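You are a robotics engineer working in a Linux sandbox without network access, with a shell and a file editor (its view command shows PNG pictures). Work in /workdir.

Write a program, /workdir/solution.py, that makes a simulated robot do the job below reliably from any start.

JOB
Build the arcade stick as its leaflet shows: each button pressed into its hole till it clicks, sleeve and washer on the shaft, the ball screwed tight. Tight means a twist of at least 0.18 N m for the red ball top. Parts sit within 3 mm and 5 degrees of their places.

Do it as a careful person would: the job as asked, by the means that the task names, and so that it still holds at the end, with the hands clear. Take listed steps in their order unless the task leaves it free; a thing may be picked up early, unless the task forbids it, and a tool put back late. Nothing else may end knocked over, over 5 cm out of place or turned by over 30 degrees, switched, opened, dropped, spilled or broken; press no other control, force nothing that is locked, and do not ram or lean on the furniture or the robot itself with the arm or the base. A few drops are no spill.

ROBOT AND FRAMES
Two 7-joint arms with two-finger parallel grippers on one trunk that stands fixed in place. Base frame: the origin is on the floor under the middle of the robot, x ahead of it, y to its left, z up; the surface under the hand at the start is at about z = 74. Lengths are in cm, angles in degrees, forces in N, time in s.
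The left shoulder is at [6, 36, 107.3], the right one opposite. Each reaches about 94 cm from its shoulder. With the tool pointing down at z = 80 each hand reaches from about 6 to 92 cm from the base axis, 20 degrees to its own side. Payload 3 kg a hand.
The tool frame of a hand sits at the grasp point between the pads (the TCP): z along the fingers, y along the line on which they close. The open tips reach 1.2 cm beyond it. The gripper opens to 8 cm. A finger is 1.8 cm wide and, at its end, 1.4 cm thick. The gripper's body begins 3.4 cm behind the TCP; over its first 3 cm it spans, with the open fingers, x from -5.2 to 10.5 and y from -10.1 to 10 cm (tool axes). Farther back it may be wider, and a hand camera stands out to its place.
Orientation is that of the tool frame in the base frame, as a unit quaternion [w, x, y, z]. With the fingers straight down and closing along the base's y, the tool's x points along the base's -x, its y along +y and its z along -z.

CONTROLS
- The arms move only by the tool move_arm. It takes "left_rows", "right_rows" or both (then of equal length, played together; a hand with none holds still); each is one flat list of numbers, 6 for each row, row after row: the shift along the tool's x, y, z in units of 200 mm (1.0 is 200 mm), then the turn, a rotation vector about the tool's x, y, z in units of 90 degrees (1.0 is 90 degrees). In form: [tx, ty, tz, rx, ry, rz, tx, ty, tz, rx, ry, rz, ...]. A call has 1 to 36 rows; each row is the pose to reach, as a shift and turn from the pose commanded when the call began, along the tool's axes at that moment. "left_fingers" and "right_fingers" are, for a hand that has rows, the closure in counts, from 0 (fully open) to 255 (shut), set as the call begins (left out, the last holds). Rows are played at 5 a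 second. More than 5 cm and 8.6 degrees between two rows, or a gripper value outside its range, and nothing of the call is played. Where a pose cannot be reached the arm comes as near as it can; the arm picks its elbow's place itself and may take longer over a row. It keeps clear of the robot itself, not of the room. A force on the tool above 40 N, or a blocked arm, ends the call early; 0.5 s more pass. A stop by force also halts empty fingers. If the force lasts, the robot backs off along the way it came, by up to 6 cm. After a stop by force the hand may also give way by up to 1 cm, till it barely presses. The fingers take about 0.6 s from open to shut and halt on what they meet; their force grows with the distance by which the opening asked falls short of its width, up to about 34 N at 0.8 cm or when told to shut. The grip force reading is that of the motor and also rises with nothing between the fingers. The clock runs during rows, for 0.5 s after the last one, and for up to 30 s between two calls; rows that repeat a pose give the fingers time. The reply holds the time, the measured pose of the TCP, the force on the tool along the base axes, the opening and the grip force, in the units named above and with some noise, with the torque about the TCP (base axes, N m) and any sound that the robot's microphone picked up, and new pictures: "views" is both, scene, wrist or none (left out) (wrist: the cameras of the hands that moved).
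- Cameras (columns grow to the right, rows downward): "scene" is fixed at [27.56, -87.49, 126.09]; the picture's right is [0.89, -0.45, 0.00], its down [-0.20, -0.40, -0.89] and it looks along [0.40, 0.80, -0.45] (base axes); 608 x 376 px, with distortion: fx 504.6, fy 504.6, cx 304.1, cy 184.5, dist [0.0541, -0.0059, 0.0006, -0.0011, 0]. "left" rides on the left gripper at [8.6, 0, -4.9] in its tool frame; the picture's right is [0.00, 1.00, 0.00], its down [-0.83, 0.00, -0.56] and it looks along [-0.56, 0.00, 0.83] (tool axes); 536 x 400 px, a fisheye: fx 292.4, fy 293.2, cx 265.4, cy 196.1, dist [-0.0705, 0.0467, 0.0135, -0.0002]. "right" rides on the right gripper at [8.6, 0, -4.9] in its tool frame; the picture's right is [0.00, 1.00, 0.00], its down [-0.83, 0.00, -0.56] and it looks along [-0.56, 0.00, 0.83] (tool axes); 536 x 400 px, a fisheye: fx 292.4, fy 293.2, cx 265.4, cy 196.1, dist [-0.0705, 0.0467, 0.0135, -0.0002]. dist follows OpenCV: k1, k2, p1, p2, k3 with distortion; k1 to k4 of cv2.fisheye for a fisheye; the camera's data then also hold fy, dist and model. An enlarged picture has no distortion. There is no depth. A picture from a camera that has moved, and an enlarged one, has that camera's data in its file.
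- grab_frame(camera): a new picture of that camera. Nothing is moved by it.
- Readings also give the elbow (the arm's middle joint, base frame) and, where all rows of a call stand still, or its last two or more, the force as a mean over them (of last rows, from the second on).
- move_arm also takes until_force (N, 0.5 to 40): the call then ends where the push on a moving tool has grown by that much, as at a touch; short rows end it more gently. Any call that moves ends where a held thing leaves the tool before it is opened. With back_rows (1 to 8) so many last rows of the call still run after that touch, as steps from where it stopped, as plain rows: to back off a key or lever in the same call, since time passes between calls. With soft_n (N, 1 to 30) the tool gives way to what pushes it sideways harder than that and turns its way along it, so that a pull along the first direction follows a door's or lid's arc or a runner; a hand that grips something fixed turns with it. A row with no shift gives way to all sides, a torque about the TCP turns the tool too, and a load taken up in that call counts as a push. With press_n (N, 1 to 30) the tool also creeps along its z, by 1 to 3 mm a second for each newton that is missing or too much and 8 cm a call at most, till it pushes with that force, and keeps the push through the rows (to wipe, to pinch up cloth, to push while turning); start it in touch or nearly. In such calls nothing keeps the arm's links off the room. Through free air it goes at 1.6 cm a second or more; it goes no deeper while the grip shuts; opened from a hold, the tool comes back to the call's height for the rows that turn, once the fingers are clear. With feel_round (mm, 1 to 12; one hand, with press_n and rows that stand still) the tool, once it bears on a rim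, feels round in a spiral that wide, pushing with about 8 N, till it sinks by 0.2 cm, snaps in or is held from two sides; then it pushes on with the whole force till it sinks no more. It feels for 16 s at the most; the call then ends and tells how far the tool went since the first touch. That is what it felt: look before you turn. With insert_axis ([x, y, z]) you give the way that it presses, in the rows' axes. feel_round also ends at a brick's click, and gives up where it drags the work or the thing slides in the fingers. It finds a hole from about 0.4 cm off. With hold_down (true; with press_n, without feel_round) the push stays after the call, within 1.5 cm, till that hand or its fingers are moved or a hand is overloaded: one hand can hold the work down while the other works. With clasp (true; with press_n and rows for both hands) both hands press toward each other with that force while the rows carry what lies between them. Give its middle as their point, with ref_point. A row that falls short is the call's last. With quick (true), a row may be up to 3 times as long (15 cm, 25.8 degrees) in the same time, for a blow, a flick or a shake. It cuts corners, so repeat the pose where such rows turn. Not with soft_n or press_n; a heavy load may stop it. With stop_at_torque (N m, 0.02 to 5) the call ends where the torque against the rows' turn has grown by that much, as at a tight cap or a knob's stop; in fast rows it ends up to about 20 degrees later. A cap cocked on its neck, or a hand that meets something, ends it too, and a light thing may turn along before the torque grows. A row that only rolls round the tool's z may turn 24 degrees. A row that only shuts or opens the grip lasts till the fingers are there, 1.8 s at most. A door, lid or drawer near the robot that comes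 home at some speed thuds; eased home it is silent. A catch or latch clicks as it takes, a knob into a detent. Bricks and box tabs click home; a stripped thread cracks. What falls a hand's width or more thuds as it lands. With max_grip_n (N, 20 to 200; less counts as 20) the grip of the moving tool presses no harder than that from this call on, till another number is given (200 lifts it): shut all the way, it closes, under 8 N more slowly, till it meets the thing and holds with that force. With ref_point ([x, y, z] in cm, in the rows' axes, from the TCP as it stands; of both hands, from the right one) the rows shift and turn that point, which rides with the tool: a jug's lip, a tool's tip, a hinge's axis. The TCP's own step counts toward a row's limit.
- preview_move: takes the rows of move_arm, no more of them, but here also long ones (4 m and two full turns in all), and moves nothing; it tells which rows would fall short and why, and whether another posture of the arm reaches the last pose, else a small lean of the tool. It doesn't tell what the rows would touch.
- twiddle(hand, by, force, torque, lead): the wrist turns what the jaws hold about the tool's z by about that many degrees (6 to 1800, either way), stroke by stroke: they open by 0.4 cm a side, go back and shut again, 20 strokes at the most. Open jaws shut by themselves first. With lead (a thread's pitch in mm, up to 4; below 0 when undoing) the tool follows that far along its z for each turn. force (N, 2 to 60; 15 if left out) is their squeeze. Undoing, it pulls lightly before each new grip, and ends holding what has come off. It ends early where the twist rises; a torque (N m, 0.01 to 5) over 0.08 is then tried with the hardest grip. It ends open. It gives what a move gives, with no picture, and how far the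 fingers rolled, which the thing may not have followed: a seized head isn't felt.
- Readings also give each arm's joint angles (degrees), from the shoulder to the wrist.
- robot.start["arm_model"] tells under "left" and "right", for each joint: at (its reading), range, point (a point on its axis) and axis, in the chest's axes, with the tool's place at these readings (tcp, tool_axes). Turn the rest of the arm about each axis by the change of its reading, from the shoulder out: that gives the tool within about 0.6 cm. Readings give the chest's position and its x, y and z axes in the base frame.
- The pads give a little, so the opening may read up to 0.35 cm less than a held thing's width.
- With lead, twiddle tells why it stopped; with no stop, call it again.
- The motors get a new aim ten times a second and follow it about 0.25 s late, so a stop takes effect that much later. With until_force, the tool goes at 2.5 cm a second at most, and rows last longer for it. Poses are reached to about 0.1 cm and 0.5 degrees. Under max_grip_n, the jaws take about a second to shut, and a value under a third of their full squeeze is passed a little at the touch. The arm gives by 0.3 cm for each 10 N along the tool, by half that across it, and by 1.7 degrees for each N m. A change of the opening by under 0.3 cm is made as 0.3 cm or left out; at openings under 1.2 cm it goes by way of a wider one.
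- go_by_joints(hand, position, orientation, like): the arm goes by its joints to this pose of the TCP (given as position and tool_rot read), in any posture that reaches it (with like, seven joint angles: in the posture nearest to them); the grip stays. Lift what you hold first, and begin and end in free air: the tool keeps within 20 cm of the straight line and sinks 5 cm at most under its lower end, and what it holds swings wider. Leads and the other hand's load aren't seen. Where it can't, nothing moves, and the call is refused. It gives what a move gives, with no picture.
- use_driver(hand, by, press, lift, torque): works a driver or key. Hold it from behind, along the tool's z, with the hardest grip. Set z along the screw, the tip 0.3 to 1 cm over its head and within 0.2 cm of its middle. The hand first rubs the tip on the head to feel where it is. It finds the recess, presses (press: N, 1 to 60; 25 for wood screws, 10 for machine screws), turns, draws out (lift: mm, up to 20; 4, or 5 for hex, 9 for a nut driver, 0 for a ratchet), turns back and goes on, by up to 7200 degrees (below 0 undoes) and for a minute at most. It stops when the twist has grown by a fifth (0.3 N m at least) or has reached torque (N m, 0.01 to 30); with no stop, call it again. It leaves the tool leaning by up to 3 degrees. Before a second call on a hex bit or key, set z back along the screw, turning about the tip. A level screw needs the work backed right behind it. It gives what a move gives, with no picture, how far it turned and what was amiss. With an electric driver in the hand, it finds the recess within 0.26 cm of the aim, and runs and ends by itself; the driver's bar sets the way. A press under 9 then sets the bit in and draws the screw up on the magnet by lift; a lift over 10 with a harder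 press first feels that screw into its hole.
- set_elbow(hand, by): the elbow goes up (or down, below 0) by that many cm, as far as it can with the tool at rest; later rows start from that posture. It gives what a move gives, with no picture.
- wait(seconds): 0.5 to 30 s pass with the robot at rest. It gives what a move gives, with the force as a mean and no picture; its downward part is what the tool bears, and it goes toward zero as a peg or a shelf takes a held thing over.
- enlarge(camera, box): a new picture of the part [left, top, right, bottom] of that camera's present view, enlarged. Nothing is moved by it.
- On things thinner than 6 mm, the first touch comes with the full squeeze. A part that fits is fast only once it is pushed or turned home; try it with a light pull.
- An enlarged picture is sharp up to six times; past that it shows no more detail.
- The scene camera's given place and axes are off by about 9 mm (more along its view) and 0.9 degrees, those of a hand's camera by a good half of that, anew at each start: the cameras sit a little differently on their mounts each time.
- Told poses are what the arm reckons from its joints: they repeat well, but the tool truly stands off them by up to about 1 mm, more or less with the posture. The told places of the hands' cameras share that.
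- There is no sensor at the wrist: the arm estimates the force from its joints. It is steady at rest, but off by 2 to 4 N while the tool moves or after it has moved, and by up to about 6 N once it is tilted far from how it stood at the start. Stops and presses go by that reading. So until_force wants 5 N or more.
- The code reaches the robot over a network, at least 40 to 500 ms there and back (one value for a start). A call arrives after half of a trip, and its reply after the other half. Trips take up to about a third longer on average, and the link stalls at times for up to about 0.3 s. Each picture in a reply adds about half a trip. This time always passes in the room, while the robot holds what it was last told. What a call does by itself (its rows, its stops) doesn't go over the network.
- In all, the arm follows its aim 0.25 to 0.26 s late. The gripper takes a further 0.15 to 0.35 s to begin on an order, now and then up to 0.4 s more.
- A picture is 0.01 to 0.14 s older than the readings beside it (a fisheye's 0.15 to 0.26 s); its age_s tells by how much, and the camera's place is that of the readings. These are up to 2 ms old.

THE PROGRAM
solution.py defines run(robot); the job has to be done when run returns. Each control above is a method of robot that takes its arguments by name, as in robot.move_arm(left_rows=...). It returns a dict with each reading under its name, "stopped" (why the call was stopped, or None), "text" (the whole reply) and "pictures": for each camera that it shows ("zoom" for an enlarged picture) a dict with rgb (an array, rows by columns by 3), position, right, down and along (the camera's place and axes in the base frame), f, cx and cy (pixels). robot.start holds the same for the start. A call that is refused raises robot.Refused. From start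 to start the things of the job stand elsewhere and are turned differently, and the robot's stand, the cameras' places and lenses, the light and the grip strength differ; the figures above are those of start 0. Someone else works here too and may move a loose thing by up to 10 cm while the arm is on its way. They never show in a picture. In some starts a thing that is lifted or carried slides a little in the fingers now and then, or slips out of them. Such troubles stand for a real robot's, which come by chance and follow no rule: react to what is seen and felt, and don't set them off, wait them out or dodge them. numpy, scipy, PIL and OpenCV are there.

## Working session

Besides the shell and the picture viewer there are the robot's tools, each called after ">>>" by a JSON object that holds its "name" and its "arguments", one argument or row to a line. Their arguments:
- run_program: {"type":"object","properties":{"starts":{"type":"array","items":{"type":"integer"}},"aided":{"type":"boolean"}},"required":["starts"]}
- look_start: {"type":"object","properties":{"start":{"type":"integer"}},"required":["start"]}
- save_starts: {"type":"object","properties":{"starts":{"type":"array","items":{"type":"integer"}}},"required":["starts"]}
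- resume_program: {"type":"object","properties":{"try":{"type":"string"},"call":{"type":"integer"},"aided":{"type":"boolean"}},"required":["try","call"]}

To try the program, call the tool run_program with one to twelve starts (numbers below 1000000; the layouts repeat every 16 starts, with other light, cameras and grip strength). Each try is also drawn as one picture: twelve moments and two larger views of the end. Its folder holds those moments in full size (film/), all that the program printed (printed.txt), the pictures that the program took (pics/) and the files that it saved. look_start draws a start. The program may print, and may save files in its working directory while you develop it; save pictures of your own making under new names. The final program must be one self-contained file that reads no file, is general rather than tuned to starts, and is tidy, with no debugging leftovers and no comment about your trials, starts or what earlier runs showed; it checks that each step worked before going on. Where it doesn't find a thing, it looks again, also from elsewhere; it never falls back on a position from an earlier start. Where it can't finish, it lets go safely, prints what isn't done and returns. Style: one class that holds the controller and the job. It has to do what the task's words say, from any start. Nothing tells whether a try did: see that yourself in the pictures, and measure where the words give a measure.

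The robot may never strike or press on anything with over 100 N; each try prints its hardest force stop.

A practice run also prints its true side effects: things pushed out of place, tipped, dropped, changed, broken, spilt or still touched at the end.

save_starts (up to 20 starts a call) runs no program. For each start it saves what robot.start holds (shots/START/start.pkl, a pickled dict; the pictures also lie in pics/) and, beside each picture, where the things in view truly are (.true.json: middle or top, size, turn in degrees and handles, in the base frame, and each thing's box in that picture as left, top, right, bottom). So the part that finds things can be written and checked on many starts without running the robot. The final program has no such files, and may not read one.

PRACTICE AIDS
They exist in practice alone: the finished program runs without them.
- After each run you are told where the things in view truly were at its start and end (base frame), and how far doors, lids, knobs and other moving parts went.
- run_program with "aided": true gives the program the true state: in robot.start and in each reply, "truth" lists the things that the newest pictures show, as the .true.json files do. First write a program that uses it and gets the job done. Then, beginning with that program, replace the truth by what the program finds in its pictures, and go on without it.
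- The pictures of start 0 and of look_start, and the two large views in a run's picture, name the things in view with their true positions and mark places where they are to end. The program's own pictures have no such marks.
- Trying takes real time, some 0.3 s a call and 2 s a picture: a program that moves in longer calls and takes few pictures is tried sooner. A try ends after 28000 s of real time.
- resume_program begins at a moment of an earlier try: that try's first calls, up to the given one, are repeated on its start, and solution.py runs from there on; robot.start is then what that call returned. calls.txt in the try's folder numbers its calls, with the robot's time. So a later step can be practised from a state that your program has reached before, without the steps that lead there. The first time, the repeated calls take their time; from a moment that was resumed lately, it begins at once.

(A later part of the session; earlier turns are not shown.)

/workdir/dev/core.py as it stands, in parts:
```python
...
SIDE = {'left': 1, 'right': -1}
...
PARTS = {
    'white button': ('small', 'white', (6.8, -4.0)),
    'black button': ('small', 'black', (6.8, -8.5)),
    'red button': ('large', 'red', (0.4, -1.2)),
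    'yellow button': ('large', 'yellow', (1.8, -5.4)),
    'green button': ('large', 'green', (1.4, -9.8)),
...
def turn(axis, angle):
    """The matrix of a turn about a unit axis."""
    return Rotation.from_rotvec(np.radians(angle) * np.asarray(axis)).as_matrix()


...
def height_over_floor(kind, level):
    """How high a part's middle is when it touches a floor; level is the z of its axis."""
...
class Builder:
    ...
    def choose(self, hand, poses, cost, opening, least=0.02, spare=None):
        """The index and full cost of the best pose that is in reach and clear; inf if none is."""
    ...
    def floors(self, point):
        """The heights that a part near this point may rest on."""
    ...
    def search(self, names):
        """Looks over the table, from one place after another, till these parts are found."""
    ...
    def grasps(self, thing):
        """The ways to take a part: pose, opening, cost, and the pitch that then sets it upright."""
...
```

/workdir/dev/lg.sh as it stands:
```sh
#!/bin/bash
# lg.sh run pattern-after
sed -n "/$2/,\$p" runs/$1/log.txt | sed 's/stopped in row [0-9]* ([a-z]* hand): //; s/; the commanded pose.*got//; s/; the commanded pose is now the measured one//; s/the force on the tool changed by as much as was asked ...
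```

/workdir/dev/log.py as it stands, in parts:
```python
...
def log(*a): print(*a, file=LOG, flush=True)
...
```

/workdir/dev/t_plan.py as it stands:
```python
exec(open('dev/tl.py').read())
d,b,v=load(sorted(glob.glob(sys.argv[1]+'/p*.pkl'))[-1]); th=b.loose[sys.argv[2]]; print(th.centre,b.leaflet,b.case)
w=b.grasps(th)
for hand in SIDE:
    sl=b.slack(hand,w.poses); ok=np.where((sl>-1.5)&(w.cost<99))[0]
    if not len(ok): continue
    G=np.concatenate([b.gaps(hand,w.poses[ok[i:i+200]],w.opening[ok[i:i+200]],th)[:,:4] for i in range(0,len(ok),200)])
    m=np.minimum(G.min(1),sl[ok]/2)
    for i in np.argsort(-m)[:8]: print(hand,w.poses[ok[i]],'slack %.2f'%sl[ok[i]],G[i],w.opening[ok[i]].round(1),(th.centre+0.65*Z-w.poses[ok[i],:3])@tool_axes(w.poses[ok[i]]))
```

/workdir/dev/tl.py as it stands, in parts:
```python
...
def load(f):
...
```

>>> {"name": "run_program", "arguments": {
  "starts": [34,41,100,101,103,105,107,109,110,111,112,114],
  "aided": true
}}

```text
start 34: the program ran to its end; ended at 1004 s after 441 calls; force stops 0; side effects: none; picture: runs/028_start34/film.png
truly, at the start (base frame, cm): shaft sleeve middle [56.8, 9.6, 76.6], turned 95.0 degrees; red dust washer middle [66.5, 19.0, 76.5], turned -90.0 degrees; red arcade button middle [83.7, -34.3, 75.3], turned -89.0 degrees; yellow arcade button middle [68.2, -31.9, 76.5], turned -39.0 degrees; green arcade button middle [73.3, -45.1, 75.3], turned -38.0 degrees; blue arcade button middle [81.1, -40.9, 75.3], turned -164.0 degrees; orange arcade button middle [63.8, -46.4, 75.3], turned -9.0 degrees; purple arcade button middle [48.9, -39.4, 75.3], turned 127.0 degrees; white arcade button middle [50.1, 23.6, 75.3], turned -8.0 degrees; black arcade button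 middle [70.2, 13.3, 76.5], turned -117.0 degrees; red ball top middle [76.6, 26.8, 75.7], turned 121.0 degrees; arcade stick case middle [67.0, -9.0, 79.5], turned -90.0 degrees; arcade stick board middle [67.0, -9.0, 75.4], turned -90.0 degrees
truly, at the end (base frame, cm): shaft sleeve middle [65.7, -0.7, 81.6], turned 96.0 degrees; red dust washer middle [65.7, -0.6, 80.3], turned -90.0 degrees; red arcade button middle [67.4, -10.1, 79.7], turned -88.0 degrees; yellow arcade button middle [68.8, -14.3, 79.7], turned -38.0 degrees; green arcade button middle [68.4, -18.7, 79.7], turned -68.0 degrees; blue arcade button middle [62.6, -9.5, 79.7], turned -165.0 degrees; orange arcade button middle [64.0, -13.7, 79.7], turned 74.0 degrees; purple arcade button middle [63.6, -18.1, 79.7], turned -50.0 degrees; white arcade button middle [73.8, -12.9, 79.7], turned -100.0 degrees; black arcade button middle [73.8, -17.4, 79.7], turned -117.0 degrees; red ball top middle [65.7, -0.7, 84.6], turned 102.0 degrees
The arcade stick is built.
t 1004 cpu 82

start 41: the program ran to its end; ended at 856 s after 457 calls; force stops 0; side effects: none; picture: runs/028_start41/film.png
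truly, at the start (base frame, cm): shaft sleeve middle [67.8, 28.3, 76.6], turned -120.0 degrees; red dust washer middle [66.5, 24.0, 76.5], turned -90.0 degrees; red arcade button middle [53.3, -32.3, 75.6], turned 97.0 degrees; yellow arcade button middle [61.6, -38.6, 75.3], turned 58.0 degrees; green arcade button middle [67.9, -41.2, 75.3], turned 134.0 degrees; blue arcade button middle [58.0, -23.4, 76.5], turned -17.0 degrees; orange arcade button middle [75.5, -23.8, 76.5], turned 109.0 degrees; purple arcade button middle [74.9, -42.8, 75.3], turned 50.0 degrees; white arcade button middle [71.3, 15.0, 76.5], turned -39.0 degrees; black arcade button middle [73.2, 33.5, 75.3], turned 39.0 degrees; red ball top middle [60.3, 32.1, 75.7], turned 146.0 degrees; arcade stick case middle [67.0, -4.0, 79.5], turned -90.0 degrees; arcade stick board middle [67.0, -4.0, 75.4], turned -90.0 degrees
truly, at the end (base frame, cm): shaft sleeve middle [65.6, 4.3, 81.6], turned -121.0 degrees; red dust washer middle [65.6, 4.2, 80.3], turned -89.0 degrees; red arcade button middle [67.3, -5.1, 79.7], turned -171.0 degrees; yellow arcade button middle [68.8, -9.3, 79.7], turned 34.0 degrees; green arcade button middle [68.4, -13.7, 79.7], turned 135.0 degrees; blue arcade button middle [62.5, -4.6, 79.7], turned -76.0 degrees; orange arcade button middle [64.0, -8.7, 79.7], turned 159.0 degrees; purple arcade button middle [63.6, -13.2, 79.7], turned 30.0 degrees; white arcade button middle [73.7, -7.9, 79.7], turned -38.0 degrees; black arcade button middle [73.8, -12.4, 79.7], turned -169.0 degrees; red ball top middle [65.6, 4.3, 84.6], turned 118.0 degrees
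purple button: the move was stopped: stopped in row 4 (right hand): the held thing left the tool; the commanded pose is now the measured one
it slipped out of the fingers
The arcade stick is built.
t 856 cpu 87

start 100: the program ran to its end; ended at 735 s after 414 calls; force stops 0; side effects: none; picture: runs/028_start100/film.png
truly, at the start (base frame, cm): shaft sleeve middle [74.9, 9.1, 75.4], turned 30.0 degrees; red dust washer middle [61.5, 24.0, 76.5], turned -90.0 degrees; red arcade button middle [48.5, -32.2, 75.3], turned 16.0 degrees; yellow arcade button middle [67.3, -29.5, 76.5], turned -153.0 degrees; green arcade button middle [59.7, -40.7, 75.3], turned 6.0 degrees; blue arcade button middle [77.6, -35.2, 75.3], turned 98.0 degrees; orange arcade button middle [70.6, -40.0, 75.6], turned 167.0 degrees; purple arcade button middle [53.9, -40.9, 75.3], turned 133.0 degrees; white arcade button middle [45.2, 16.1, 75.3], turned 99.0 degrees; black arcade button middle [55.8, 18.9, 76.5], turned -150.0 degrees; red ball top middle [69.7, 23.9, 76.9], turned 60.0 degrees; arcade stick case middle [62.0, -4.0, 79.5], turned -90.0 degrees; arcade stick board middle [62.0, -4.0, 75.4], turned -90.0 degrees; arcade stick leaflet middle [91.3, -5.0, 87.3], turned -90.0 degrees
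truly, at the end (base frame, cm): shaft sleeve middle [60.7, 4.3, 81.6], turned 11.0 degrees; red dust washer middle [60.7, 4.2, 80.3], turned -90.0 degrees; red arcade button middle [62.4, -5.1, 79.7], turned 16.0 degrees; yellow arcade button middle [63.8, -9.3, 79.7], turned -152.0 degrees; green arcade button middle [63.4, -13.7, 79.7], turned -54.0 degrees; blue arcade button middle [57.5, -4.5, 79.7], turned 99.0 degrees; orange arcade button middle [59.0, -8.7, 79.7], turned 9.0 degrees; purple arcade button middle [58.6, -13.1, 79.7], turned 154.0 degrees; white arcade button middle [68.8, -7.9, 79.7], turned 99.0 degrees; black arcade button middle [68.8, -12.4, 79.7], turned -149.0 degrees; red ball top middle [60.7, 4.3, 84.6], turned 29.0 degrees
white button: it has been moved
The arcade stick is built.
t 735 cpu 86

start 101: the program ran to its end; ended at 147 s after 88 calls; force stops 0; side effects: none; picture: runs/028_start101/film.png
truly, at the start (base frame, cm): shaft sleeve middle [78.1, 30.3, 75.4], turned -165.0 degrees; red dust washer middle [71.5, 24.0, 76.5], turned -90.0 degrees; red arcade button middle [61.0, -32.9, 76.5], turned 87.0 degrees; yellow arcade button middle [55.9, -29.6, 75.3], turned -71.0 degrees; green arcade button middle [69.1, -39.5, 75.3], turned 102.0 degrees; blue arcade button middle [86.3, -36.0, 75.6], turned -81.0 degrees; orange arcade button middle [58.4, -1.2, 75.3], turned -23.0 degrees; purple arcade button middle [75.6, -31.2, 76.5], turned 90.0 degrees; white arcade button middle [85.6, 10.0, 75.3], turned 167.0 degrees; black arcade button middle [58.2, 18.0, 75.3], turned 5.0 degrees; red ball top middle [54.2, 25.0, 75.7], turned 5.0 degrees; arcade stick case middle [72.0, -4.0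, 79.5], turned -90.0 degrees; arcade stick board middle [72.0, -4.0, 75.4], turned -90.0 degrees
truly, at the end (base frame, cm): shaft sleeve middle [78.1, 30.3, 75.4], turned -165.0 degrees; red dust washer middle [71.5, 24.0, 76.5], turned -90.0 degrees; red arcade button middle [61.0, -32.9, 76.5], turned 87.0 degrees; yellow arcade button middle [55.9, -29.6, 75.3], turned -71.0 degrees; green arcade button middle [69.1, -39.5, 75.3], turned 102.0 degrees; blue arcade button middle [86.3, -36.0, 75.6], turned -81.0 degrees; orange arcade button middle [58.4, -1.2, 75.3], turned -23.0 degrees; purple arcade button middle [75.6, -31.2, 76.5], turned 90.0 degrees; white arcade button middle [85.1, -8.0, 75.3], turned 57.0 degrees; black arcade button middle [58.2, 18.0, 75.3], turned 5.0 degrees; red ball top middle [54.2, 25.0, 75.7], turned 5.0 degrees
white button: the move was stopped: stopped in row 7 (left hand): the held thing left the tool; the commanded pose is now the measured one
it slipped out of the fingers
white button: there is no room to take it
white button: there is no room to take it
white button: there is no room to take it
white button: there is no room to take it
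white button: there is no room to take it
white button: there is no room to take it
white button: there is no room to take it
Stopped: the white button could not be fitted.
Not done: white button, black button, red button, yellow button, green button, blue button, orange button, purple button, sleeve, washer, ball.
t 147 cpu 32

start 103: the program ran to its end; ended at 826 s after 386 calls; force stops 0; side effects: none; picture: runs/028_start103/film.png
truly, at the start (base frame, cm): shaft sleeve middle [64.6, 38.0, 76.6], turned 11.0 degrees; red dust washer middle [61.5, 34.0, 76.5], turned -90.0 degrees; red arcade button middle [50.9, -24.5, 76.5], turned 175.0 degrees; yellow arcade button middle [48.1, -18.6, 75.3], turned 147.0 degrees; green arcade button middle [54.4, -15.1, 76.5], turned 55.0 degrees; blue arcade button middle [55.4, -29.9, 75.3], turned 46.0 degrees; orange arcade button middle [61.4, -30.4, 75.6], turned 145.0 degrees; purple arcade button middle [70.6, -15.9, 76.5], turned -14.0 degrees; white arcade button middle [68.3, 43.0, 75.3], turned -47.0 degrees; black arcade button middle [76.2, 36.6, 75.3], turned 124.0 degrees; red ball top middle [66.2, 25.7, 76.9], turned 100.0 degrees; arcade stick case middle [62.0, 6.0, 79.5], turned -90.0 degrees; arcade stick board middle [62.0, 6.0, 75.4], turned -90.0 degrees
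truly, at the end (base frame, cm): shaft sleeve middle [60.7, 14.3, 81.6], turned 12.0 degrees; red dust washer middle [60.6, 14.2, 80.3], turned -89.0 degrees; red arcade button middle [62.3, 4.9, 79.7], turned -153.0 degrees; yellow arcade button middle [63.8, 0.7, 79.7], turned 117.0 degrees; green arcade button middle [63.4, -3.7, 79.7], turned 55.0 degrees; blue arcade button middle [57.5, 5.5, 79.7], turned 96.0 degrees; orange arcade button middle [59.0, 1.3, 79.7], turned -117.0 degrees; purple arcade button middle [58.6, -3.1, 79.7], turned 46.0 degrees; white arcade button middle [68.8, 2.1, 79.7], turned -46.0 degrees; black arcade button middle [68.8, -2.4, 79.7], turned 55.0 degrees; red ball top middle [60.7, 14.3, 84.6], turned 74.0 degrees
The arcade stick is built.
t 826 cpu 73

start 105: the program ran to its end; ended at 896 s after 440 calls; force stops 0; side effects: none; picture: runs/028_start105/film.png
truly, at the start (base frame, cm): shaft sleeve middle [67.8, 28.3, 76.6], turned -120.0 degrees; red dust washer middle [66.5, 24.0, 76.5], turned -90.0 degrees; red arcade button middle [53.3, -32.2, 75.6], turned 97.0 degrees; yellow arcade button middle [61.6, -38.6, 75.3], turned 58.0 degrees; green arcade button middle [67.9, -41.2, 75.3], turned 134.0 degrees; blue arcade button middle [58.0, -23.4, 76.5], turned -17.0 degrees; orange arcade button middle [75.5, -23.8, 76.5], turned 109.0 degrees; purple arcade button middle [74.9, -42.7, 75.3], turned 50.0 degrees; white arcade button middle [71.3, 15.0, 76.5], turned -39.0 degrees; black arcade button middle [73.2, 33.5, 75.3], turned 39.0 degrees; red ball top middle [60.3, 32.1, 75.7], turned 146.0 degrees; arcade stick case middle [67.0, -4.0, 79.5], turned -90.0 degrees; arcade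 stick board middle [67.0, -4.0, 75.4], turned -90.0 degrees
truly, at the end (base frame, cm): shaft sleeve middle [65.5, 4.3, 81.6], turned -123.0 degrees; red dust washer middle [65.5, 4.3, 80.3], turned -89.0 degrees; red arcade button middle [67.3, -5.1, 79.7], turned -172.0 degrees; yellow arcade button middle [68.7, -9.2, 79.7], turned 109.0 degrees; green arcade button middle [68.4, -13.6, 79.7], turned 75.0 degrees; blue arcade button middle [62.5, -4.5, 79.7], turned -56.0 degrees; orange arcade button middle [63.9, -8.7, 79.7], turned 171.0 degrees; purple arcade button middle [63.6, -13.1, 79.7], turned 11.0 degrees; white arcade button middle [73.7, -7.8, 79.7], turned -38.0 degrees; black arcade button middle [73.8, -12.3, 79.7], turned 167.0 degrees; red ball top middle [65.5, 4.3, 84.6], turned 120.0 degrees
The arcade stick is built.
t 896 cpu 81

start 107: the program ran to its end; ended at 921 s after 449 calls; force stops 0; side effects: none; picture: runs/028_start107/film.png
truly, at the start (base frame, cm): shaft sleeve middle [59.5, 25.4, 75.4], turned -88.0 degrees; red dust washer middle [71.5, 34.0, 76.5], turned -90.0 degrees; red arcade button middle [66.7, -20.4, 76.5], turned -143.0 degrees; yellow arcade button middle [88.5, -23.3, 75.3], turned 14.0 degrees; green arcade button middle [77.8, -15.7, 76.5], turned 158.0 degrees; blue arcade button middle [80.2, -22.2, 76.5], turned 140.0 degrees; orange arcade button middle [79.9, -32.0, 75.3], turned 159.0 degrees; purple arcade button middle [66.9, -31.5, 75.3], turned -178.0 degrees; white arcade button middle [57.8, 33.3, 75.3], turned -96.0 degrees; black arcade button middle [87.5, 31.9, 75.3], turned 132.0 degrees; red ball top middle [82.1, 32.3, 76.9], turned 78.0 degrees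; arcade stick case middle [72.0, 6.0, 79.5], turned -90.0 degrees; arcade stick board middle [72.0, 6.0, 75.4], turned -90.0 degrees
truly, at the end (base frame, cm): shaft sleeve middle [70.8, 14.3, 81.6], turned -89.0 degrees; red dust washer middle [70.8, 14.2, 80.3], turned -89.0 degrees; red arcade button middle [72.4, 4.9, 79.7], turned -143.0 degrees; yellow arcade button middle [73.8, 0.7, 79.7], turned -35.0 degrees; green arcade button middle [73.4, -3.7, 79.7], turned 98.0 degrees; blue arcade button middle [67.6, 5.4, 79.7], turned 100.0 degrees; orange arcade button middle [69.0, 1.3, 79.7], turned -78.0 degrees; purple arcade button middle [68.6, -3.1, 79.7], turned -177.0 degrees; white arcade button middle [78.8, 2.1, 79.7], turned 15.0 degrees; black arcade button middle [78.8, -2.4, 79.7], turned 93.0 degrees; red ball top middle [70.7, 14.3, 84.6], turned -96.0 degrees
ball: it is no longer where it was
The arcade stick is built.
t 921 cpu 80

start 109: the program ran to its end; ended at 796 s after 405 calls; force stops 0; side effects: none; picture: runs/028_start109/film.png
truly, at the start (base frame, cm): shaft sleeve middle [86.0, 40.4, 74.6], turned -83.0 degrees; red dust washer middle [71.5, 39.0, 76.5], turned -90.0 degrees; red arcade button middle [80.0, -7.6, 76.5], turned -133.0 degrees; yellow arcade button middle [57.7, -23.0, 75.3], turned 122.0 degrees; green arcade button middle [67.8, -24.3, 75.3], turned 63.0 degrees; blue arcade button middle [76.2, -26.8, 75.3], turned 67.0 degrees; orange arcade button middle [55.2, 13.6, 75.3], turned 43.0 degrees; purple arcade button middle [65.3, -9.6, 76.5], turned -144.0 degrees; white arcade button middle [68.4, 47.9, 75.3], turned 103.0 degrees; black arcade button middle [57.2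, 32.4, 75.3], turned -83.0 degrees; red ball top middle [62.3, 38.0, 76.9], turned 37.0 degrees; arcade stick case middle [72.0, 11.0, 79.5], turned -90.0 degrees; arcade stick board middle [72.0, 11.0, 75.4], turned -90.0 degrees
truly, at the end (base frame, cm): shaft sleeve middle [70.7, 19.3, 81.6], turned 113.0 degrees; red dust washer middle [70.7, 19.3, 80.3], turned -89.0 degrees; red arcade button middle [72.3, 9.9, 79.7], turned -132.0 degrees; yellow arcade button middle [73.8, 5.7, 79.7], turned 45.0 degrees; green arcade button middle [73.4, 1.3, 79.7], turned 34.0 degrees; blue arcade button middle [67.5, 10.5, 79.7], turned 28.0 degrees; orange arcade button middle [69.0, 6.3, 79.7], turned -16.0 degrees; purple arcade button middle [68.6, 1.9, 79.7], turned -163.0 degrees; white arcade button middle [78.8, 7.2, 79.7], turned 100.0 degrees; black arcade button middle [78.8, 2.7, 79.7], turned 28.0 degrees; red ball top middle [70.7, 19.3, 84.6], turned 14.0 degrees
The arcade stick is built.
t 796 cpu 76

start 110: the program ran to its end; ended at 777 s after 421 calls; force stops 0; side effects: none; picture: runs/028_start110/film.png
truly, at the start (base frame, cm): shaft sleeve middle [79.9, 25.6, 76.6], turned -173.0 degrees; red dust washer middle [71.5, 29.0, 76.5], turned -90.0 degrees; red arcade button middle [58.4, -27.0, 75.6], turned -96.0 degrees; yellow arcade button middle [66.0, -30.1, 76.5], turned -163.0 degrees; green arcade button middle [81.0, -29.9, 76.5], turned -54.0 degrees; blue arcade button middle [68.1, -36.7, 75.3], turned -68.0 degrees; orange arcade button middle [64.5, -21.5, 76.5], turned 20.0 degrees; purple arcade button middle [74.5, -34.5, 75.3], turned 124.0 degrees; white arcade button middle [80.9,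 20.3, 76.5], turned -2.0 degrees; black arcade button middle [56.8, 27.5, 75.3], turned 95.0 degrees; red ball top middle [81.8, 41.3, 75.7], turned -23.0 degrees; arcade stick case middle [72.0, 1.0, 79.5], turned -90.0 degrees; arcade stick board middle [72.0, 1.0, 75.4], turned -90.0 degrees
truly, at the end (base frame, cm): shaft sleeve middle [70.8, 9.3, 81.6], turned -179.0 degrees; red dust washer middle [70.7, 9.2, 80.3], turned -90.0 degrees; red arcade button middle [72.4, -0.1, 79.7], turned -16.0 degrees; yellow arcade button middle [73.8, -4.3, 79.7], turned -123.0 degrees; green arcade button middle [73.4, -8.7, 79.7], turned -126.0 degrees; blue arcade button middle [67.6, 0.5, 79.7], turned -106.0 degrees; orange arcade button middle [69.0, -3.7, 79.7], turned -60.0 degrees; purple arcade button middle [68.6, -8.1, 79.7], turned 164.0 degrees; white arcade button middle [78.8, -2.9, 79.7], turned 68.0 degrees; black arcade button middle [78.8, -7.4, 79.7], turned 66.0 degrees; red ball top middle [70.8, 9.3, 84.6], turned 32.0 degrees
The arcade stick is built.
t 777 cpu 82

start 111: the program ran to its end; ended at 805 s after 399 calls; force stops 0; side effects: none; picture: runs/028_start111/film.png
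truly, at the start (base frame, cm): shaft sleeve middle [85.0, 40.2, 75.4], turned -47.0 degrees; red dust washer middle [71.5, 34.0, 76.5], turned -90.0 degrees; red arcade button middle [63.5, -15.1, 76.5], turned -122.0 degrees; yellow arcade button middle [78.6, -19.5, 76.5], turned 28.0 degrees; green arcade button middle [86.0, -26.8, 75.3], turned 106.0 degrees; blue arcade button middle [65.3, -28.6, 75.3], turned -147.0 degrees; orange arcade button middle [56.8, 13.3, 75.3], turned 104.0 degrees; purple arcade button middle [56.7, -17.6, 75.3], turned -23.0 degrees; white arcade button middle [60.8, 33.9, 76.5], turned 153.0 degrees; black arcade button middle [73.4, 25.0, 76.5], turned 28.0 degrees; red ball top middle [58.2, 26.5, 75.7], turned -26.0 degrees; arcade stick case middle [72.0, 6.0, 79.5], turned -90.0 degrees; arcade stick board middle [72.0, 6.0, 75.4], turned -90.0 degrees
truly, at the end (base frame, cm): shaft sleeve middle [70.7, 14.2, 81.6], turned -45.0 degrees; red dust washer middle [70.7, 14.2, 80.3], turned -90.0 degrees; red arcade button middle [72.4, 4.8, 79.7], turned -121.0 degrees; yellow arcade button middle [73.8, 0.7, 79.7], turned 29.0 degrees; green arcade button middle [73.4, -3.7, 79.7], turned 7.0 degrees; blue arcade button middle [67.6, 5.4, 79.7], turned 153.0 degrees; orange arcade button middle [69.0, 1.2, 79.7], turned 54.0 degrees; purple arcade button middle [68.6, -3.2, 79.7], turned -61.0 degrees; white arcade button middle [78.8, 2.1, 79.7], turned 146.0 degrees; black arcade button middle [78.8, -2.4, 79.7], turned 28.0 degrees; red ball top middle [70.7, 14.2, 84.6], turned -49.0 degrees
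white button: it has been moved
The arcade stick is built.
t 805 cpu 78

start 112: the program ran to its end; ended at 862 s after 408 calls; force stops 0; side effects: none; picture: runs/028_start112/film.png
truly, at the start (base frame, cm): shaft sleeve middle [62.5, 23.0, 76.6], turned -110.0 degrees; red dust washer middle [71.5, 19.0, 76.5], turned -90.0 degrees; red arcade button middle [86.8, -39.3, 75.3], turned 64.0 degrees; yellow arcade button middle [77.7, -46.7, 75.3], turned 61.0 degrees; green arcade button middle [71.0, -38.3, 76.5], turned -115.0 degrees; blue arcade button middle [65.3, -43.7, 75.3], turned -11.0 degrees; orange arcade button middle [79.3, -28.6, 76.5], turned 168.0 degrees; purple arcade button middle [57.7, -3.6, 75.3], turned 56.0 degrees; white arcade button middle [56.4, 3.8, 75.3], turned -155.0 degrees; black arcade button middle [69.9, 29.6, 75.3], turned -160.0 degrees; red ball top middle [62.9, 17.7, 76.9], turned 47.0 degrees; arcade stick case middle [72.0, -9.0, 79.5], turned -90.0 degrees; arcade stick board middle [72.0, -9.0, 75.4], turned -90.0 degrees
truly, at the end (base frame, cm): shaft sleeve middle [70.6, -0.7, 81.6], turned -100.0 degrees; red dust washer middle [70.7, -0.7, 80.3], turned -91.0 degrees; red arcade button middle [72.3, -10.1, 79.7], turned 65.0 degrees; yellow arcade button middle [73.8, -14.3, 79.7], turned 73.0 degrees; green arcade button middle [73.4, -18.7, 79.7], turned -175.0 degrees; blue arcade button middle [67.5, -9.5, 79.7], turned -77.0 degrees; orange arcade button middle [69.0, -13.7, 79.7], turned -146.0 degrees; purple arcade button middle [68.6, -18.1, 79.7], turned 7.0 degrees; white arcade button middle [78.7, -12.8, 79.7], turned -154.0 degrees; black arcade button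 middle [78.8, -17.3, 79.7], turned 103.0 degrees; red ball top middle [70.6, -0.7, 84.6], turned 22.0 degrees
black button: the move was stopped: stopped in row 20 (left hand): the held thing left the tool; the commanded pose is now the measured one
it slipped out of the fingers
The arcade stick is built.
t 862 cpu 78

start 114: the program ran to its end; ended at 892 s after 477 calls; force stops 0; side effects: none; picture: runs/028_start114/film.png
truly, at the start (base frame, cm): shaft sleeve middle [56.8, 9.6, 76.6], turned 95.0 degrees; red dust washer middle [66.5, 19.0, 76.5], turned -90.0 degrees; red arcade button middle [83.7, -34.3, 75.3], turned -89.0 degrees; yellow arcade button middle [68.2, -31.9, 76.5], turned -39.0 degrees; green arcade button middle [73.3, -45.1, 75.3], turned -38.0 degrees; blue arcade button middle [81.1, -40.9, 75.3], turned -164.0 degrees; orange arcade button middle [63.8, -46.4, 75.3], turned -9.0 degrees; purple arcade button middle [48.9, -39.5, 75.3], turned 127.0 degrees; white arcade button middle [50.1, 23.5, 75.3], turned -8.0 degrees; black arcade button middle [70.2, 13.3, 76.5], turned -117.0 degrees; red ball top middle [76.6, 26.8, 75.7], turned 121.0 degrees; arcade stick case middle [67.0, -9.0, 79.5], turned -90.0 degrees; arcade stick board middle [67.0, -9.0, 75.4], turned -90.0 degrees
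truly, at the end (base frame, cm): shaft sleeve middle [65.7, -0.7, 81.6], turned 95.0 degrees; red dust washer middle [65.8, -0.8, 80.3], turned -90.0 degrees; red arcade button middle [67.4, -10.1, 79.7], turned -88.0 degrees; yellow arcade button middle [68.8, -14.3, 79.7], turned -19.0 degrees; green arcade button middle [68.4, -18.7, 79.7], turned 102.0 degrees; blue arcade button middle [62.6, -9.5, 79.7], turned -165.0 degrees; orange arcade button middle [64.0, -13.7, 79.7], turned 76.0 degrees; purple arcade button middle [63.6, -18.1, 79.7], turned -36.0 degrees; white arcade button middle [73.8, -12.9, 79.7], turned -81.0 degrees; black arcade button middle [73.8, -17.4, 79.7], turned -118.0 degrees; red ball top middle [65.7, -0.7, 84.6], turned 101.0 degrees
red button: it has been moved
The arcade stick is built.
t 892 cpu 88
```

```bash
cd /workdir && dev/lg.sh 028_start101 "pick left" 14 190; python3 dev/t_plan.py runs/028_start101 "white button"
```

```text
122 #76 p30 pick left [  85.64    9.93   80.24 -179.73   14.82    0.27] white button sure True c [-0.6   0.    1.94] a [ 0.26  0.   -0.97] w 2.55 ERR [-0.04  0.02 -0.09] tilt 0/1
   #78 stopped: the held thing left the tool [] [79.09 -7.21 91.15] [-0.4 -0.6  0.3] 0.0
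125 #78 mount raised RuntimeError('the move was stopped: the held thing left the tool')
134 #84 p32 identify white button [84.81 -8.11 75.3 ] share 0.77 score 70 tilt 83 hd -20 ERR [-0.29 -0.11  0.  ] tilt 83/83
134 #85 p33 track_case True [71.91 -4.02 80.21 -0.09] ERR [-0.09 -0.02]
134 #86 fit raised RuntimeError('the white button could not be fitted')
[84.81 -8.11 75.3 ] namespace(frame=array([90.41, -3.78, 74.  ,  0.89]), width=44.0) [71.91 -4.02 80.21 -0.09]
left [  84.23   -7.9    76.39 -200.25   35.      0.  ] slack -1.47 [-3.15  4.16 -0.31  0.89] 4.0 [0.25 0.   0.71]
left [  84.23   -7.9    76.39 -200.25   35.      0.  ] slack -1.47 [-3.15  4.26 -0.31  0.89] 3.4 [0.25 0.   0.71]
left [  84.8    -8.11   76.86 -200.25   40.      0.  ] slack -1.44 [-3.29  4.02  0.39  1.36] 3.4 [-0.58  0.    0.7 ]
left [  84.8    -8.11   76.86 -200.25   40.      0.  ] slack -1.44 [-3.29  3.92  0.3   1.36] 4.0 [-0.58  0.    0.7 ]
left [  84.98   -8.18   76.48 -200.25   45.      0.  ] slack -1.46 [-3.37  3.72  0.43  0.99] 3.4 [-0.5  -0.    0.24]
left [  84.98   -8.18   76.48 -200.25   45.      0.  ] slack -1.46 [-3.37  3.63  0.43  0.99] 4.0 [-0.5  -0.    0.24]
left [  84.89   -8.14   76.43 -200.25   50.      0.  ] slack -1.33 [-3.39  3.73  0.11  0.97] 4.0 [-0.43  0.    0.24]
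left [  84.89   -8.14   76.43 -200.25   50.      0.  ] slack -1.33 [-3.39  3.83  0.11  0.97] 3.4 [-0.43  0.    0.24]
right [ 85.45  -8.35  76.99 159.75  15.     0.  ] slack -0.66 [-0.4   2.23  0.56  1.6 ] 3.4 [-0.93  0.    0.83]
right [ 85.45  -8.35  76.99 159.75  15.     0.  ] slack -0.66 [-0.4   2.23  0.5   1.6 ] 4.0 [-0.93  0.    0.83]
right [ 85.04  -8.2   76.88 159.75  15.     0.  ] slack -0.36 [-0.51  2.53  0.29  1.49] 3.4 [-0.48  0.    0.83]
right [ 85.04  -8.2   76.88 159.75  15.     0.  ] slack -0.36 [-0.51  2.53  0.29  1.49] 4.0 [-0.48  0.    0.83]
right [ 85.48  -8.36  76.87 159.75  15.     0.  ] slack -0.71 [-0.52  2.14  0.51  1.48] 3.4 [-0.93  0.    0.7 ]
right [ 85.48  -8.36  76.87 159.75  15.     0.  ] slack -0.71 [-0.52  2.14  0.43  1.48] 4.0 [-0.93  0.    0.7 ]
right [ 84.75  -8.09  76.83 -20.25 -10.     0.  ] slack -1.20 [-0.34  3.93  0.29  1.49] 4.0 [ 0.09 -0.    0.88]
right [ 84.75  -8.09  76.83 -20.25 -10.     0.  ] slack -1.20 [-0.34  4.01  0.29  1.49] 3.4 [ 0.09 -0.    0.88]
```

View /workdir/runs/028_start101/film.png

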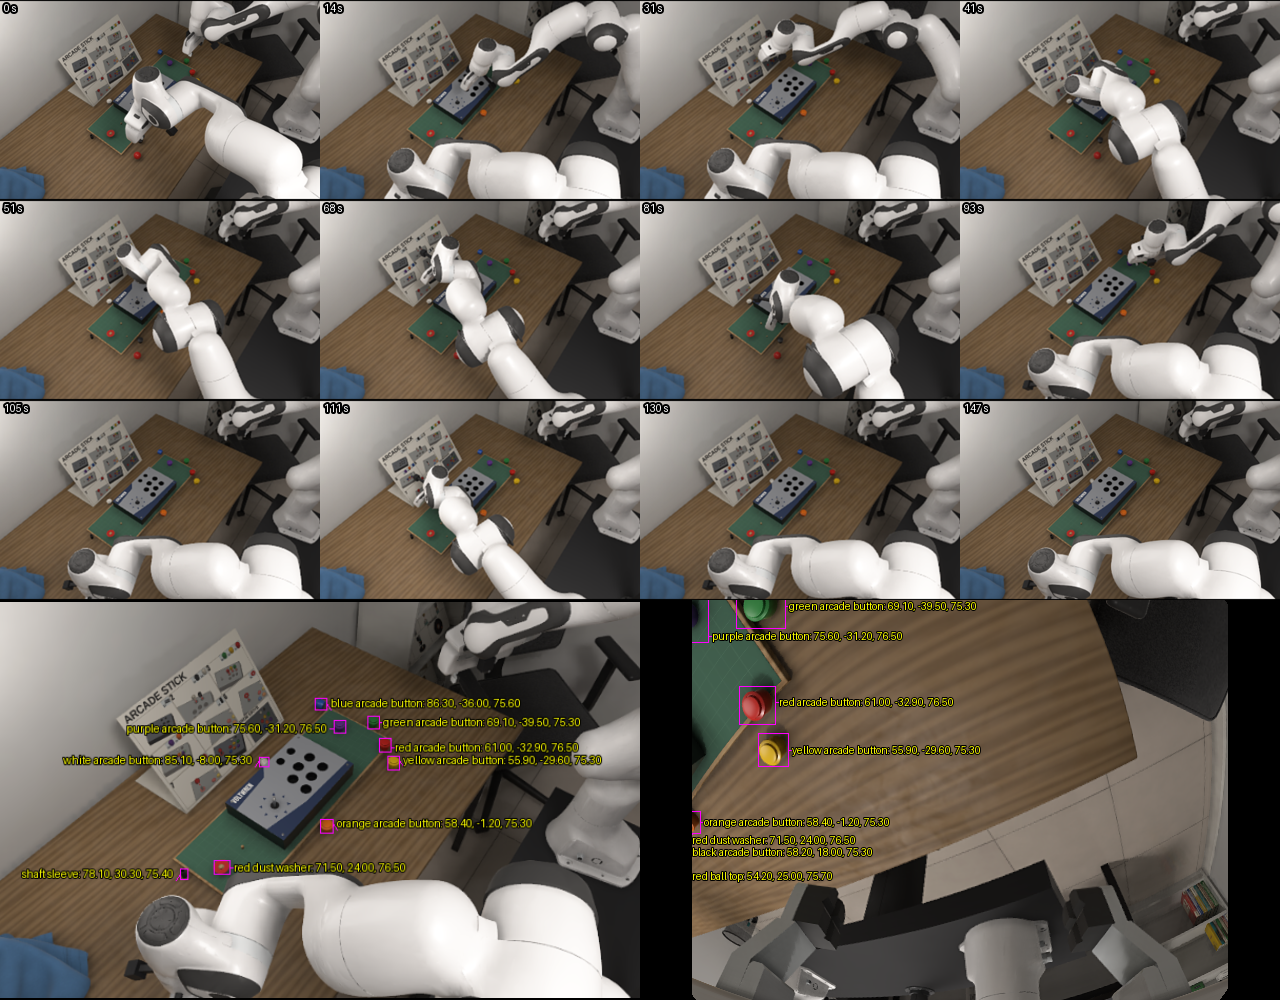

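```bash
cd /workdir && python3 - <<'E'
import glob,re
for f in sorted(glob.glob('runs/0[12]*/log.txt')):
    L=open(f).read().split('\n')
    for i,l in enumerate(L):
        if 'stopped:' in l and 'held thing left' in l:
            pk=[x for x in L[:i] if re.search(r' pick (left|right)',x)]
            if not pk: continue
            m=re.search(r'pick (\w+) \[([^\]]*)\] (\w+)',pk[-1]); nm=m.group(3)
            nx=[x for x in L[i:] if 'identify '+nm in x and 'none' not in x]
            pos=re.search(r'\[\] (\[[^\]]*\])|\] (\[[^\]]*\])',l)
            print(f[5:-8],nm,'from',' '.join(m.group(2).split()[:3]),'lost at',' '.join((pos.group(1) or pos.group(2)).split()),'found',re.sub(r'share.*tilt (\d+) hd.*',r'tilt \1',nx[0].split(nm)[1])[:50] if nx else None)
E
```

```text
014_start2 white from 50.3 23.82 79.41 lost at [45.97 -1.97 82.97] found  button [46.08 -6.64 75.31] tilt 83Traceback (most recent call last):
  File "<stdin>", line 11, in <module>
AttributeError: 'NoneType' object has no attribute 'group'
```

```bash
cd /workdir && python3 - <<'E'
import glob,re
for f in sorted(glob.glob('runs/0[12]*/log.txt')):
    L=open(f).read().split('\n')
    for i,l in enumerate(L):
        if l.startswith('   #') and 'held thing left' in l:
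            pk=[x for x in L[:i] if re.search(r' pick (left|right)',x)]
            if not pk: continue
            m=re.search(r'pick (\w+) \[([^\]]*)\] (\w+)',pk[-1]); nm=m.group(3)
            nx=[x for x in L[i:] if 'identify '+nm in x and 'none' not in x]
            pos=re.findall(r'\[([-\d. ]+)\]',l)
            print(f[5:-8],nm,'from',' '.join(m.group(2).split()[:3]),'| lost',pos[:1],'| found',re.sub(r'share.*tilt (\d+) hd.*',r'tilt \1',nx[0].split(nm)[1])[:50] if nx else None)
E
ls -d runs/01[4-9]* runs/02[148]* | wc -l
```

```text
014_start2 white from 50.3 23.82 79.41 | lost ['45.97 -1.97 82.97'] | found  button [46.08 -6.64 75.31] tilt 83
014_start24 ball from 56.23 2.07 79.1 | lost ['57.81  6.65 84.34'] | found  [57.82  5.22 75.61] tilt 0
024_start46 washer from 71.62 29.03 80.04 | lost ['81.88 41.16 79.08'] | found None
024_start51 white from 81.7 43.71 79.16 | lost ['80.   17.29 88.12'] | found  button [78.28 24.32 76.46] tilt 83
024_start52 orange from 70.51 -40.62 79.17 | lost [' 67.9  -33.64  84.74'] | found  button [ 67.13 -29.21  76.55] tilt 180
024_start52 washer from 61.55 23.98 80.13 | lost ['60.95  4.79 90.43'] | found  [62.96 15.73 75.87] tilt 16
028_start101 white from 85.64 9.93 80.24 | lost ['79.09 -7.21 91.15'] | found  button [84.81 -8.11 75.3 ] tilt 83
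028_start112 black from 70.22 29.74 79.42 | lost ['51.12  5.98 77.78'] | found  button [36.78  8.32 75.22] tilt 83
028_start41 purple from 74.97 -43.02 79.43 | lost [' 72.88 -39.89  85.53'] | found  button [ 84.4  -29.32  75.56] tilt 83
39
```

```bash
cd /workdir && cat dev/tl.py; nproc; python3 - <<'E'
import glob,re
seen={}
for f in sorted(glob.glob('runs/02[148]*/log.txt')):
    s=int(re.search(r'start(\d+)',f).group(1))
    t=open(f).read()
    m=re.search(r'measure_leaflet namespace\(frame=array\(\[([^\]]*)\]\), width=([\d.]+)',t); c=re.findall(r'calibrate \[([^\]]*)\]',t)
    if m: seen.setdefault(s%16,(f[5:-8],c[-1],m.group(1),m.group(2)))
for k in sorted(seen): print(k,seen[k])
E
```

```text
import pickle,glob,sys,time,warnings; warnings.simplefilter("ignore")
exec(open('dev/core.py').read())
np.set_printoptions(precision=2,suppress=True,linewidth=200)
TN = {'sleeve': 'shaft sleeve', 'washer': 'red dust washer', 'ball': 'red ball top'}
def tname(n): return TN.get(n, n.replace(' button', ' arcade button'))
UN={tname(n):n for n in PARTS}
def load(f):
    d=pickle.load(open(f,'rb')); b=Builder.__new__(Builder); h=d['hand']; b.now=d['now']
    if 'state' in d: vars(b).update(d['state'])
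    else:
        b.shoulder={k:np.array([6,36*s,107.3]) for k,s in SIDE.items()}; b.camera_error={h:d['error']}; b.white={h:d['white']} if d['white'] is not None else {}
        b.place_case(d['case']); b.leaflet.frame[0]+=3; b.loose={}; b.fitted=d['fitted']; b.held=None; b.last_seen={}
    b.awkward=[]
    v=b.view_of(h,d['pic'])
    if d['tag']=='look_at_held': v.screens=b.finger_screens(h)
    d['T']={UN[t['name']]:t for t in d['truth'] or [] if t['name'] in UN}
    return d,b,v
def draw(view,r,c,size=200,rad=2.8,txt=''):
    p=make_patch(view,c); cam=p.camera; k=size/(2*rad)
    cells=(np.arange(size)-size/2)/k; g=flat_grid(c,cam.axes[:,1],cam.axes[:,0],cells,cells)
    im=(np.clip(colours_at(view,g)/255,0,1)**0.6*255).astype(np.uint8)
    if r is not None and r.share>0:
        pts,_=part_edges(r.kind,r.centre,r.axis,view.eye); pts=pts[visible(view,pts)]
        for u in (project(cam,pts)-80)/20*k+size/2: cv2.circle(im,tuple((u*16).astype(int)),12,(0,255,255),-1,cv2.LINE_AA,4)
        txt+=' %s %.2f %.0f t%.0f'%(r.kind,r.share,r.score,angle_between(r.axis,Z))
    cv2.putText(im,txt,(2,12),0,0.4,(255,255,0))
    return im
def sheet(ims,cols,out='pics/m0.png'):
    ims=ims+[np.zeros_like(ims[0])]*(-len(ims)%cols)
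    cv2.imwrite(out,np.vstack([np.hstack(ims[i:i+cols]) for i in range(0,len(ims),cols)])[...,::-1])
2
0 ('024_start32', '71.92 -8.95 80.2   0.06', '90.84, -7.76, 74.  ,  2.06', '44.0')
1 ('024_start33', '62.08 -3.97 80.2  -0.12', '78.23, -2.64, 74.  ,  2.88', '44.0')
2 ('024_start34', '67.04 -9.07 80.2  -0.1 ', '82.82, -6.76, 74.  , -6.1 ', '44.0')
3 ('021_start19', '71.84  5.97 80.2   0.55', '89.79,  5.83, 74.  , -0.45', '44.0')
4 ('021_start20', '62.09 -3.96 80.2   0.33', '81.55, -5.35, 74.  ,  0.33', '44.0')
5 ('021_start21', '71.92 -3.96 80.2   0.15', '90.62, -4.07, 74.  ,  1.15', '44.0')
7 ('024_start39', '61.98  5.92 80.2   0.02', '78.85,  6.64, 74.  , -5.98', '44.0')
8 ('024_start40', '76.91  5.99 80.2   0.07', '93.89,  6.1 , 74.  , -2.93', '44.0')
9 ('024_start41', '67.   -4.1  80.2  -0.12', '83.72, -7.45, 74.  ,  3.88', '44.0')
10 ('021_start26', '66.96 -9.03 80.2   0.05', '85.11, -7.55, 74.  ,  3.05', '44.0')
11 ('024_start43', '72.07  6.01 80.2   0.17', '89.23,  4.84, 74.  , -3.83', '44.0')
12 ('021_start28', '67.01  0.94 80.2  -0.03', '84.73,  0.25, 74.  ,  0.97', '44.0')
13 ('021_start29', '71.99 10.97 80.2  -0.05', '87.87,  8.41, 74.  ,  6.95', '44.0')
14 ('024_start46', '72.09  0.99 80.2   0.02', '90.54, -2.01, 74.  ,  0.02', '44.0')
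15 ('024_start47', '72.08  5.95 80.2   0.2 ', '87.17,  7.85, 74.  ,  5.2 ', '44.0')
```

```bash
cd /workdir && cat > dev/t_map.py <<'E'
exec(open('dev/tl.py').read())
rng=np.random.default_rng(0)
def thing_at(b,name,xy,tilt,hd):
    kind=PARTS[name][0]; ax=turn(Z,hd)@turn(Y,tilt)@Z
    fl=b.floors(np.append(xy,0))[0]
    return Record(name=name,kind=kind,axis=ax,centre=np.append(xy,fl+height_over_floor(kind,ax[2])))
def can(b,th):
    w=b.grasps(th)
    return any(b.choose(h,w.poses,w.cost,w.opening,spare=th)[1]<np.inf for h in SIDE)
if __name__=='__main__':
  for run in sys.argv[1:]:
    d,b,v=load(sorted(glob.glob('runs/%s/p*look_at_held*.pkl'%run))[0]); b.loose={}; b.held=None
    b.now={**b.now}
    print(run,b.case,b.leaflet.frame)
    for name,tilt in [('white button',0),('white button',83),('red button',83),('ball',0),('sleeve',90),('washer',0)]:
        rows=[]
        for dx in (-13.3,13.3,15.5):
            rows.append(''.join('.' if can(b,thing_at(b,name,b.case[:2]+(dx,dy),tilt,rng.uniform(0,360))) else 'X' for dy in range(-24,25,4)))
        print('  %-13s %3d'%(name,tilt),' '.join(rows))
E
time (python3 dev/t_map.py 028_start101 024_start33 024_start41 > /tmp/a.txt & python3 dev/t_map.py 024_start40 024_start47 024_start32 > /tmp/b.txt; wait); cat /tmp/a.txt /tmp/b.txt
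```

```text
024_start40 [76.95  5.95 80.16  0.06] [93.89  6.1  74.   -2.93]
  white button    0 ............. ..XXXXXXXXX.. ..XXXXXXXX...
  white button   83 ............. .XXXXXXXXXX.. XXXXXXXXXXX..
  red button     83 ............. ..XXXXXXXXX.. .XXXXXXXXXX..
  ball            0 ............. ..XXXXXXXXX.. .XXXXXXXXX...
  sleeve         90 ..X.X....X... XXXXXXXXXXXX. XXXXXXXXXXXX.
  washer          0 ............. XXXXXXXXXXXX. XXXXXXXXXXXXX
024_start47 [72.07  5.91 80.07  0.22] [87.17  7.85 74.    5.2 ]
  white button    0 ............. ....XX....... ...XXXXXXXXX.
  white button   83 ............. ..XXXXXXXXXX. ..XXXXXXXXXX.
  red button     83 ............. ..XXXXX..XX.. ...XXXXXXXXXX
  ball            0 ............. ..XXXXXXX.XXX ...XXXXXXXXX.
  sleeve         90 X...XX....... .XXXXXXXXXXXX .XXXXXXXXXXXX
  washer          0 ............. ..XXXXXXXXXXX ..XXXXXXXXXXX
024_start32 [72.02 -8.95 80.16  0.52] [90.84 -7.76 74.    2.06]
  white button    0 ............. .......XXX... ......XXXX...
  white button   83 ............. ....X.XXXXX.. .....XXXXXX..
  red button     83 ............. ....XXXXXXX.. .....XXXXXX..
  ball            0 ............. ....XXXXXXX.. ...XXXXXXX...
  sleeve         90 .XXX......... ...XXXXXXXX.. ..XXXXXXXXXX.
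  washer          0 ............. ..XXXXXXXXX.. ...XXXXXXXXX.Traceback (most recent call last):
  File "/workdir/dev/t_map.py", line 12, in <module>
    d,b,v=load(sorted(glob.glob('runs/%s/p*look_at_held*.pkl'%run))[0]); b.loose={}; b.held=None
               ~~~~~~~~~~~~~~~~~~~~~~~~~~~~~~~~~~~~~~~~~~~~~~~~~~~~^^^
IndexError: list index out of range

real	2m30.440s
user	2m29.970s
sys	0m1.292s
```

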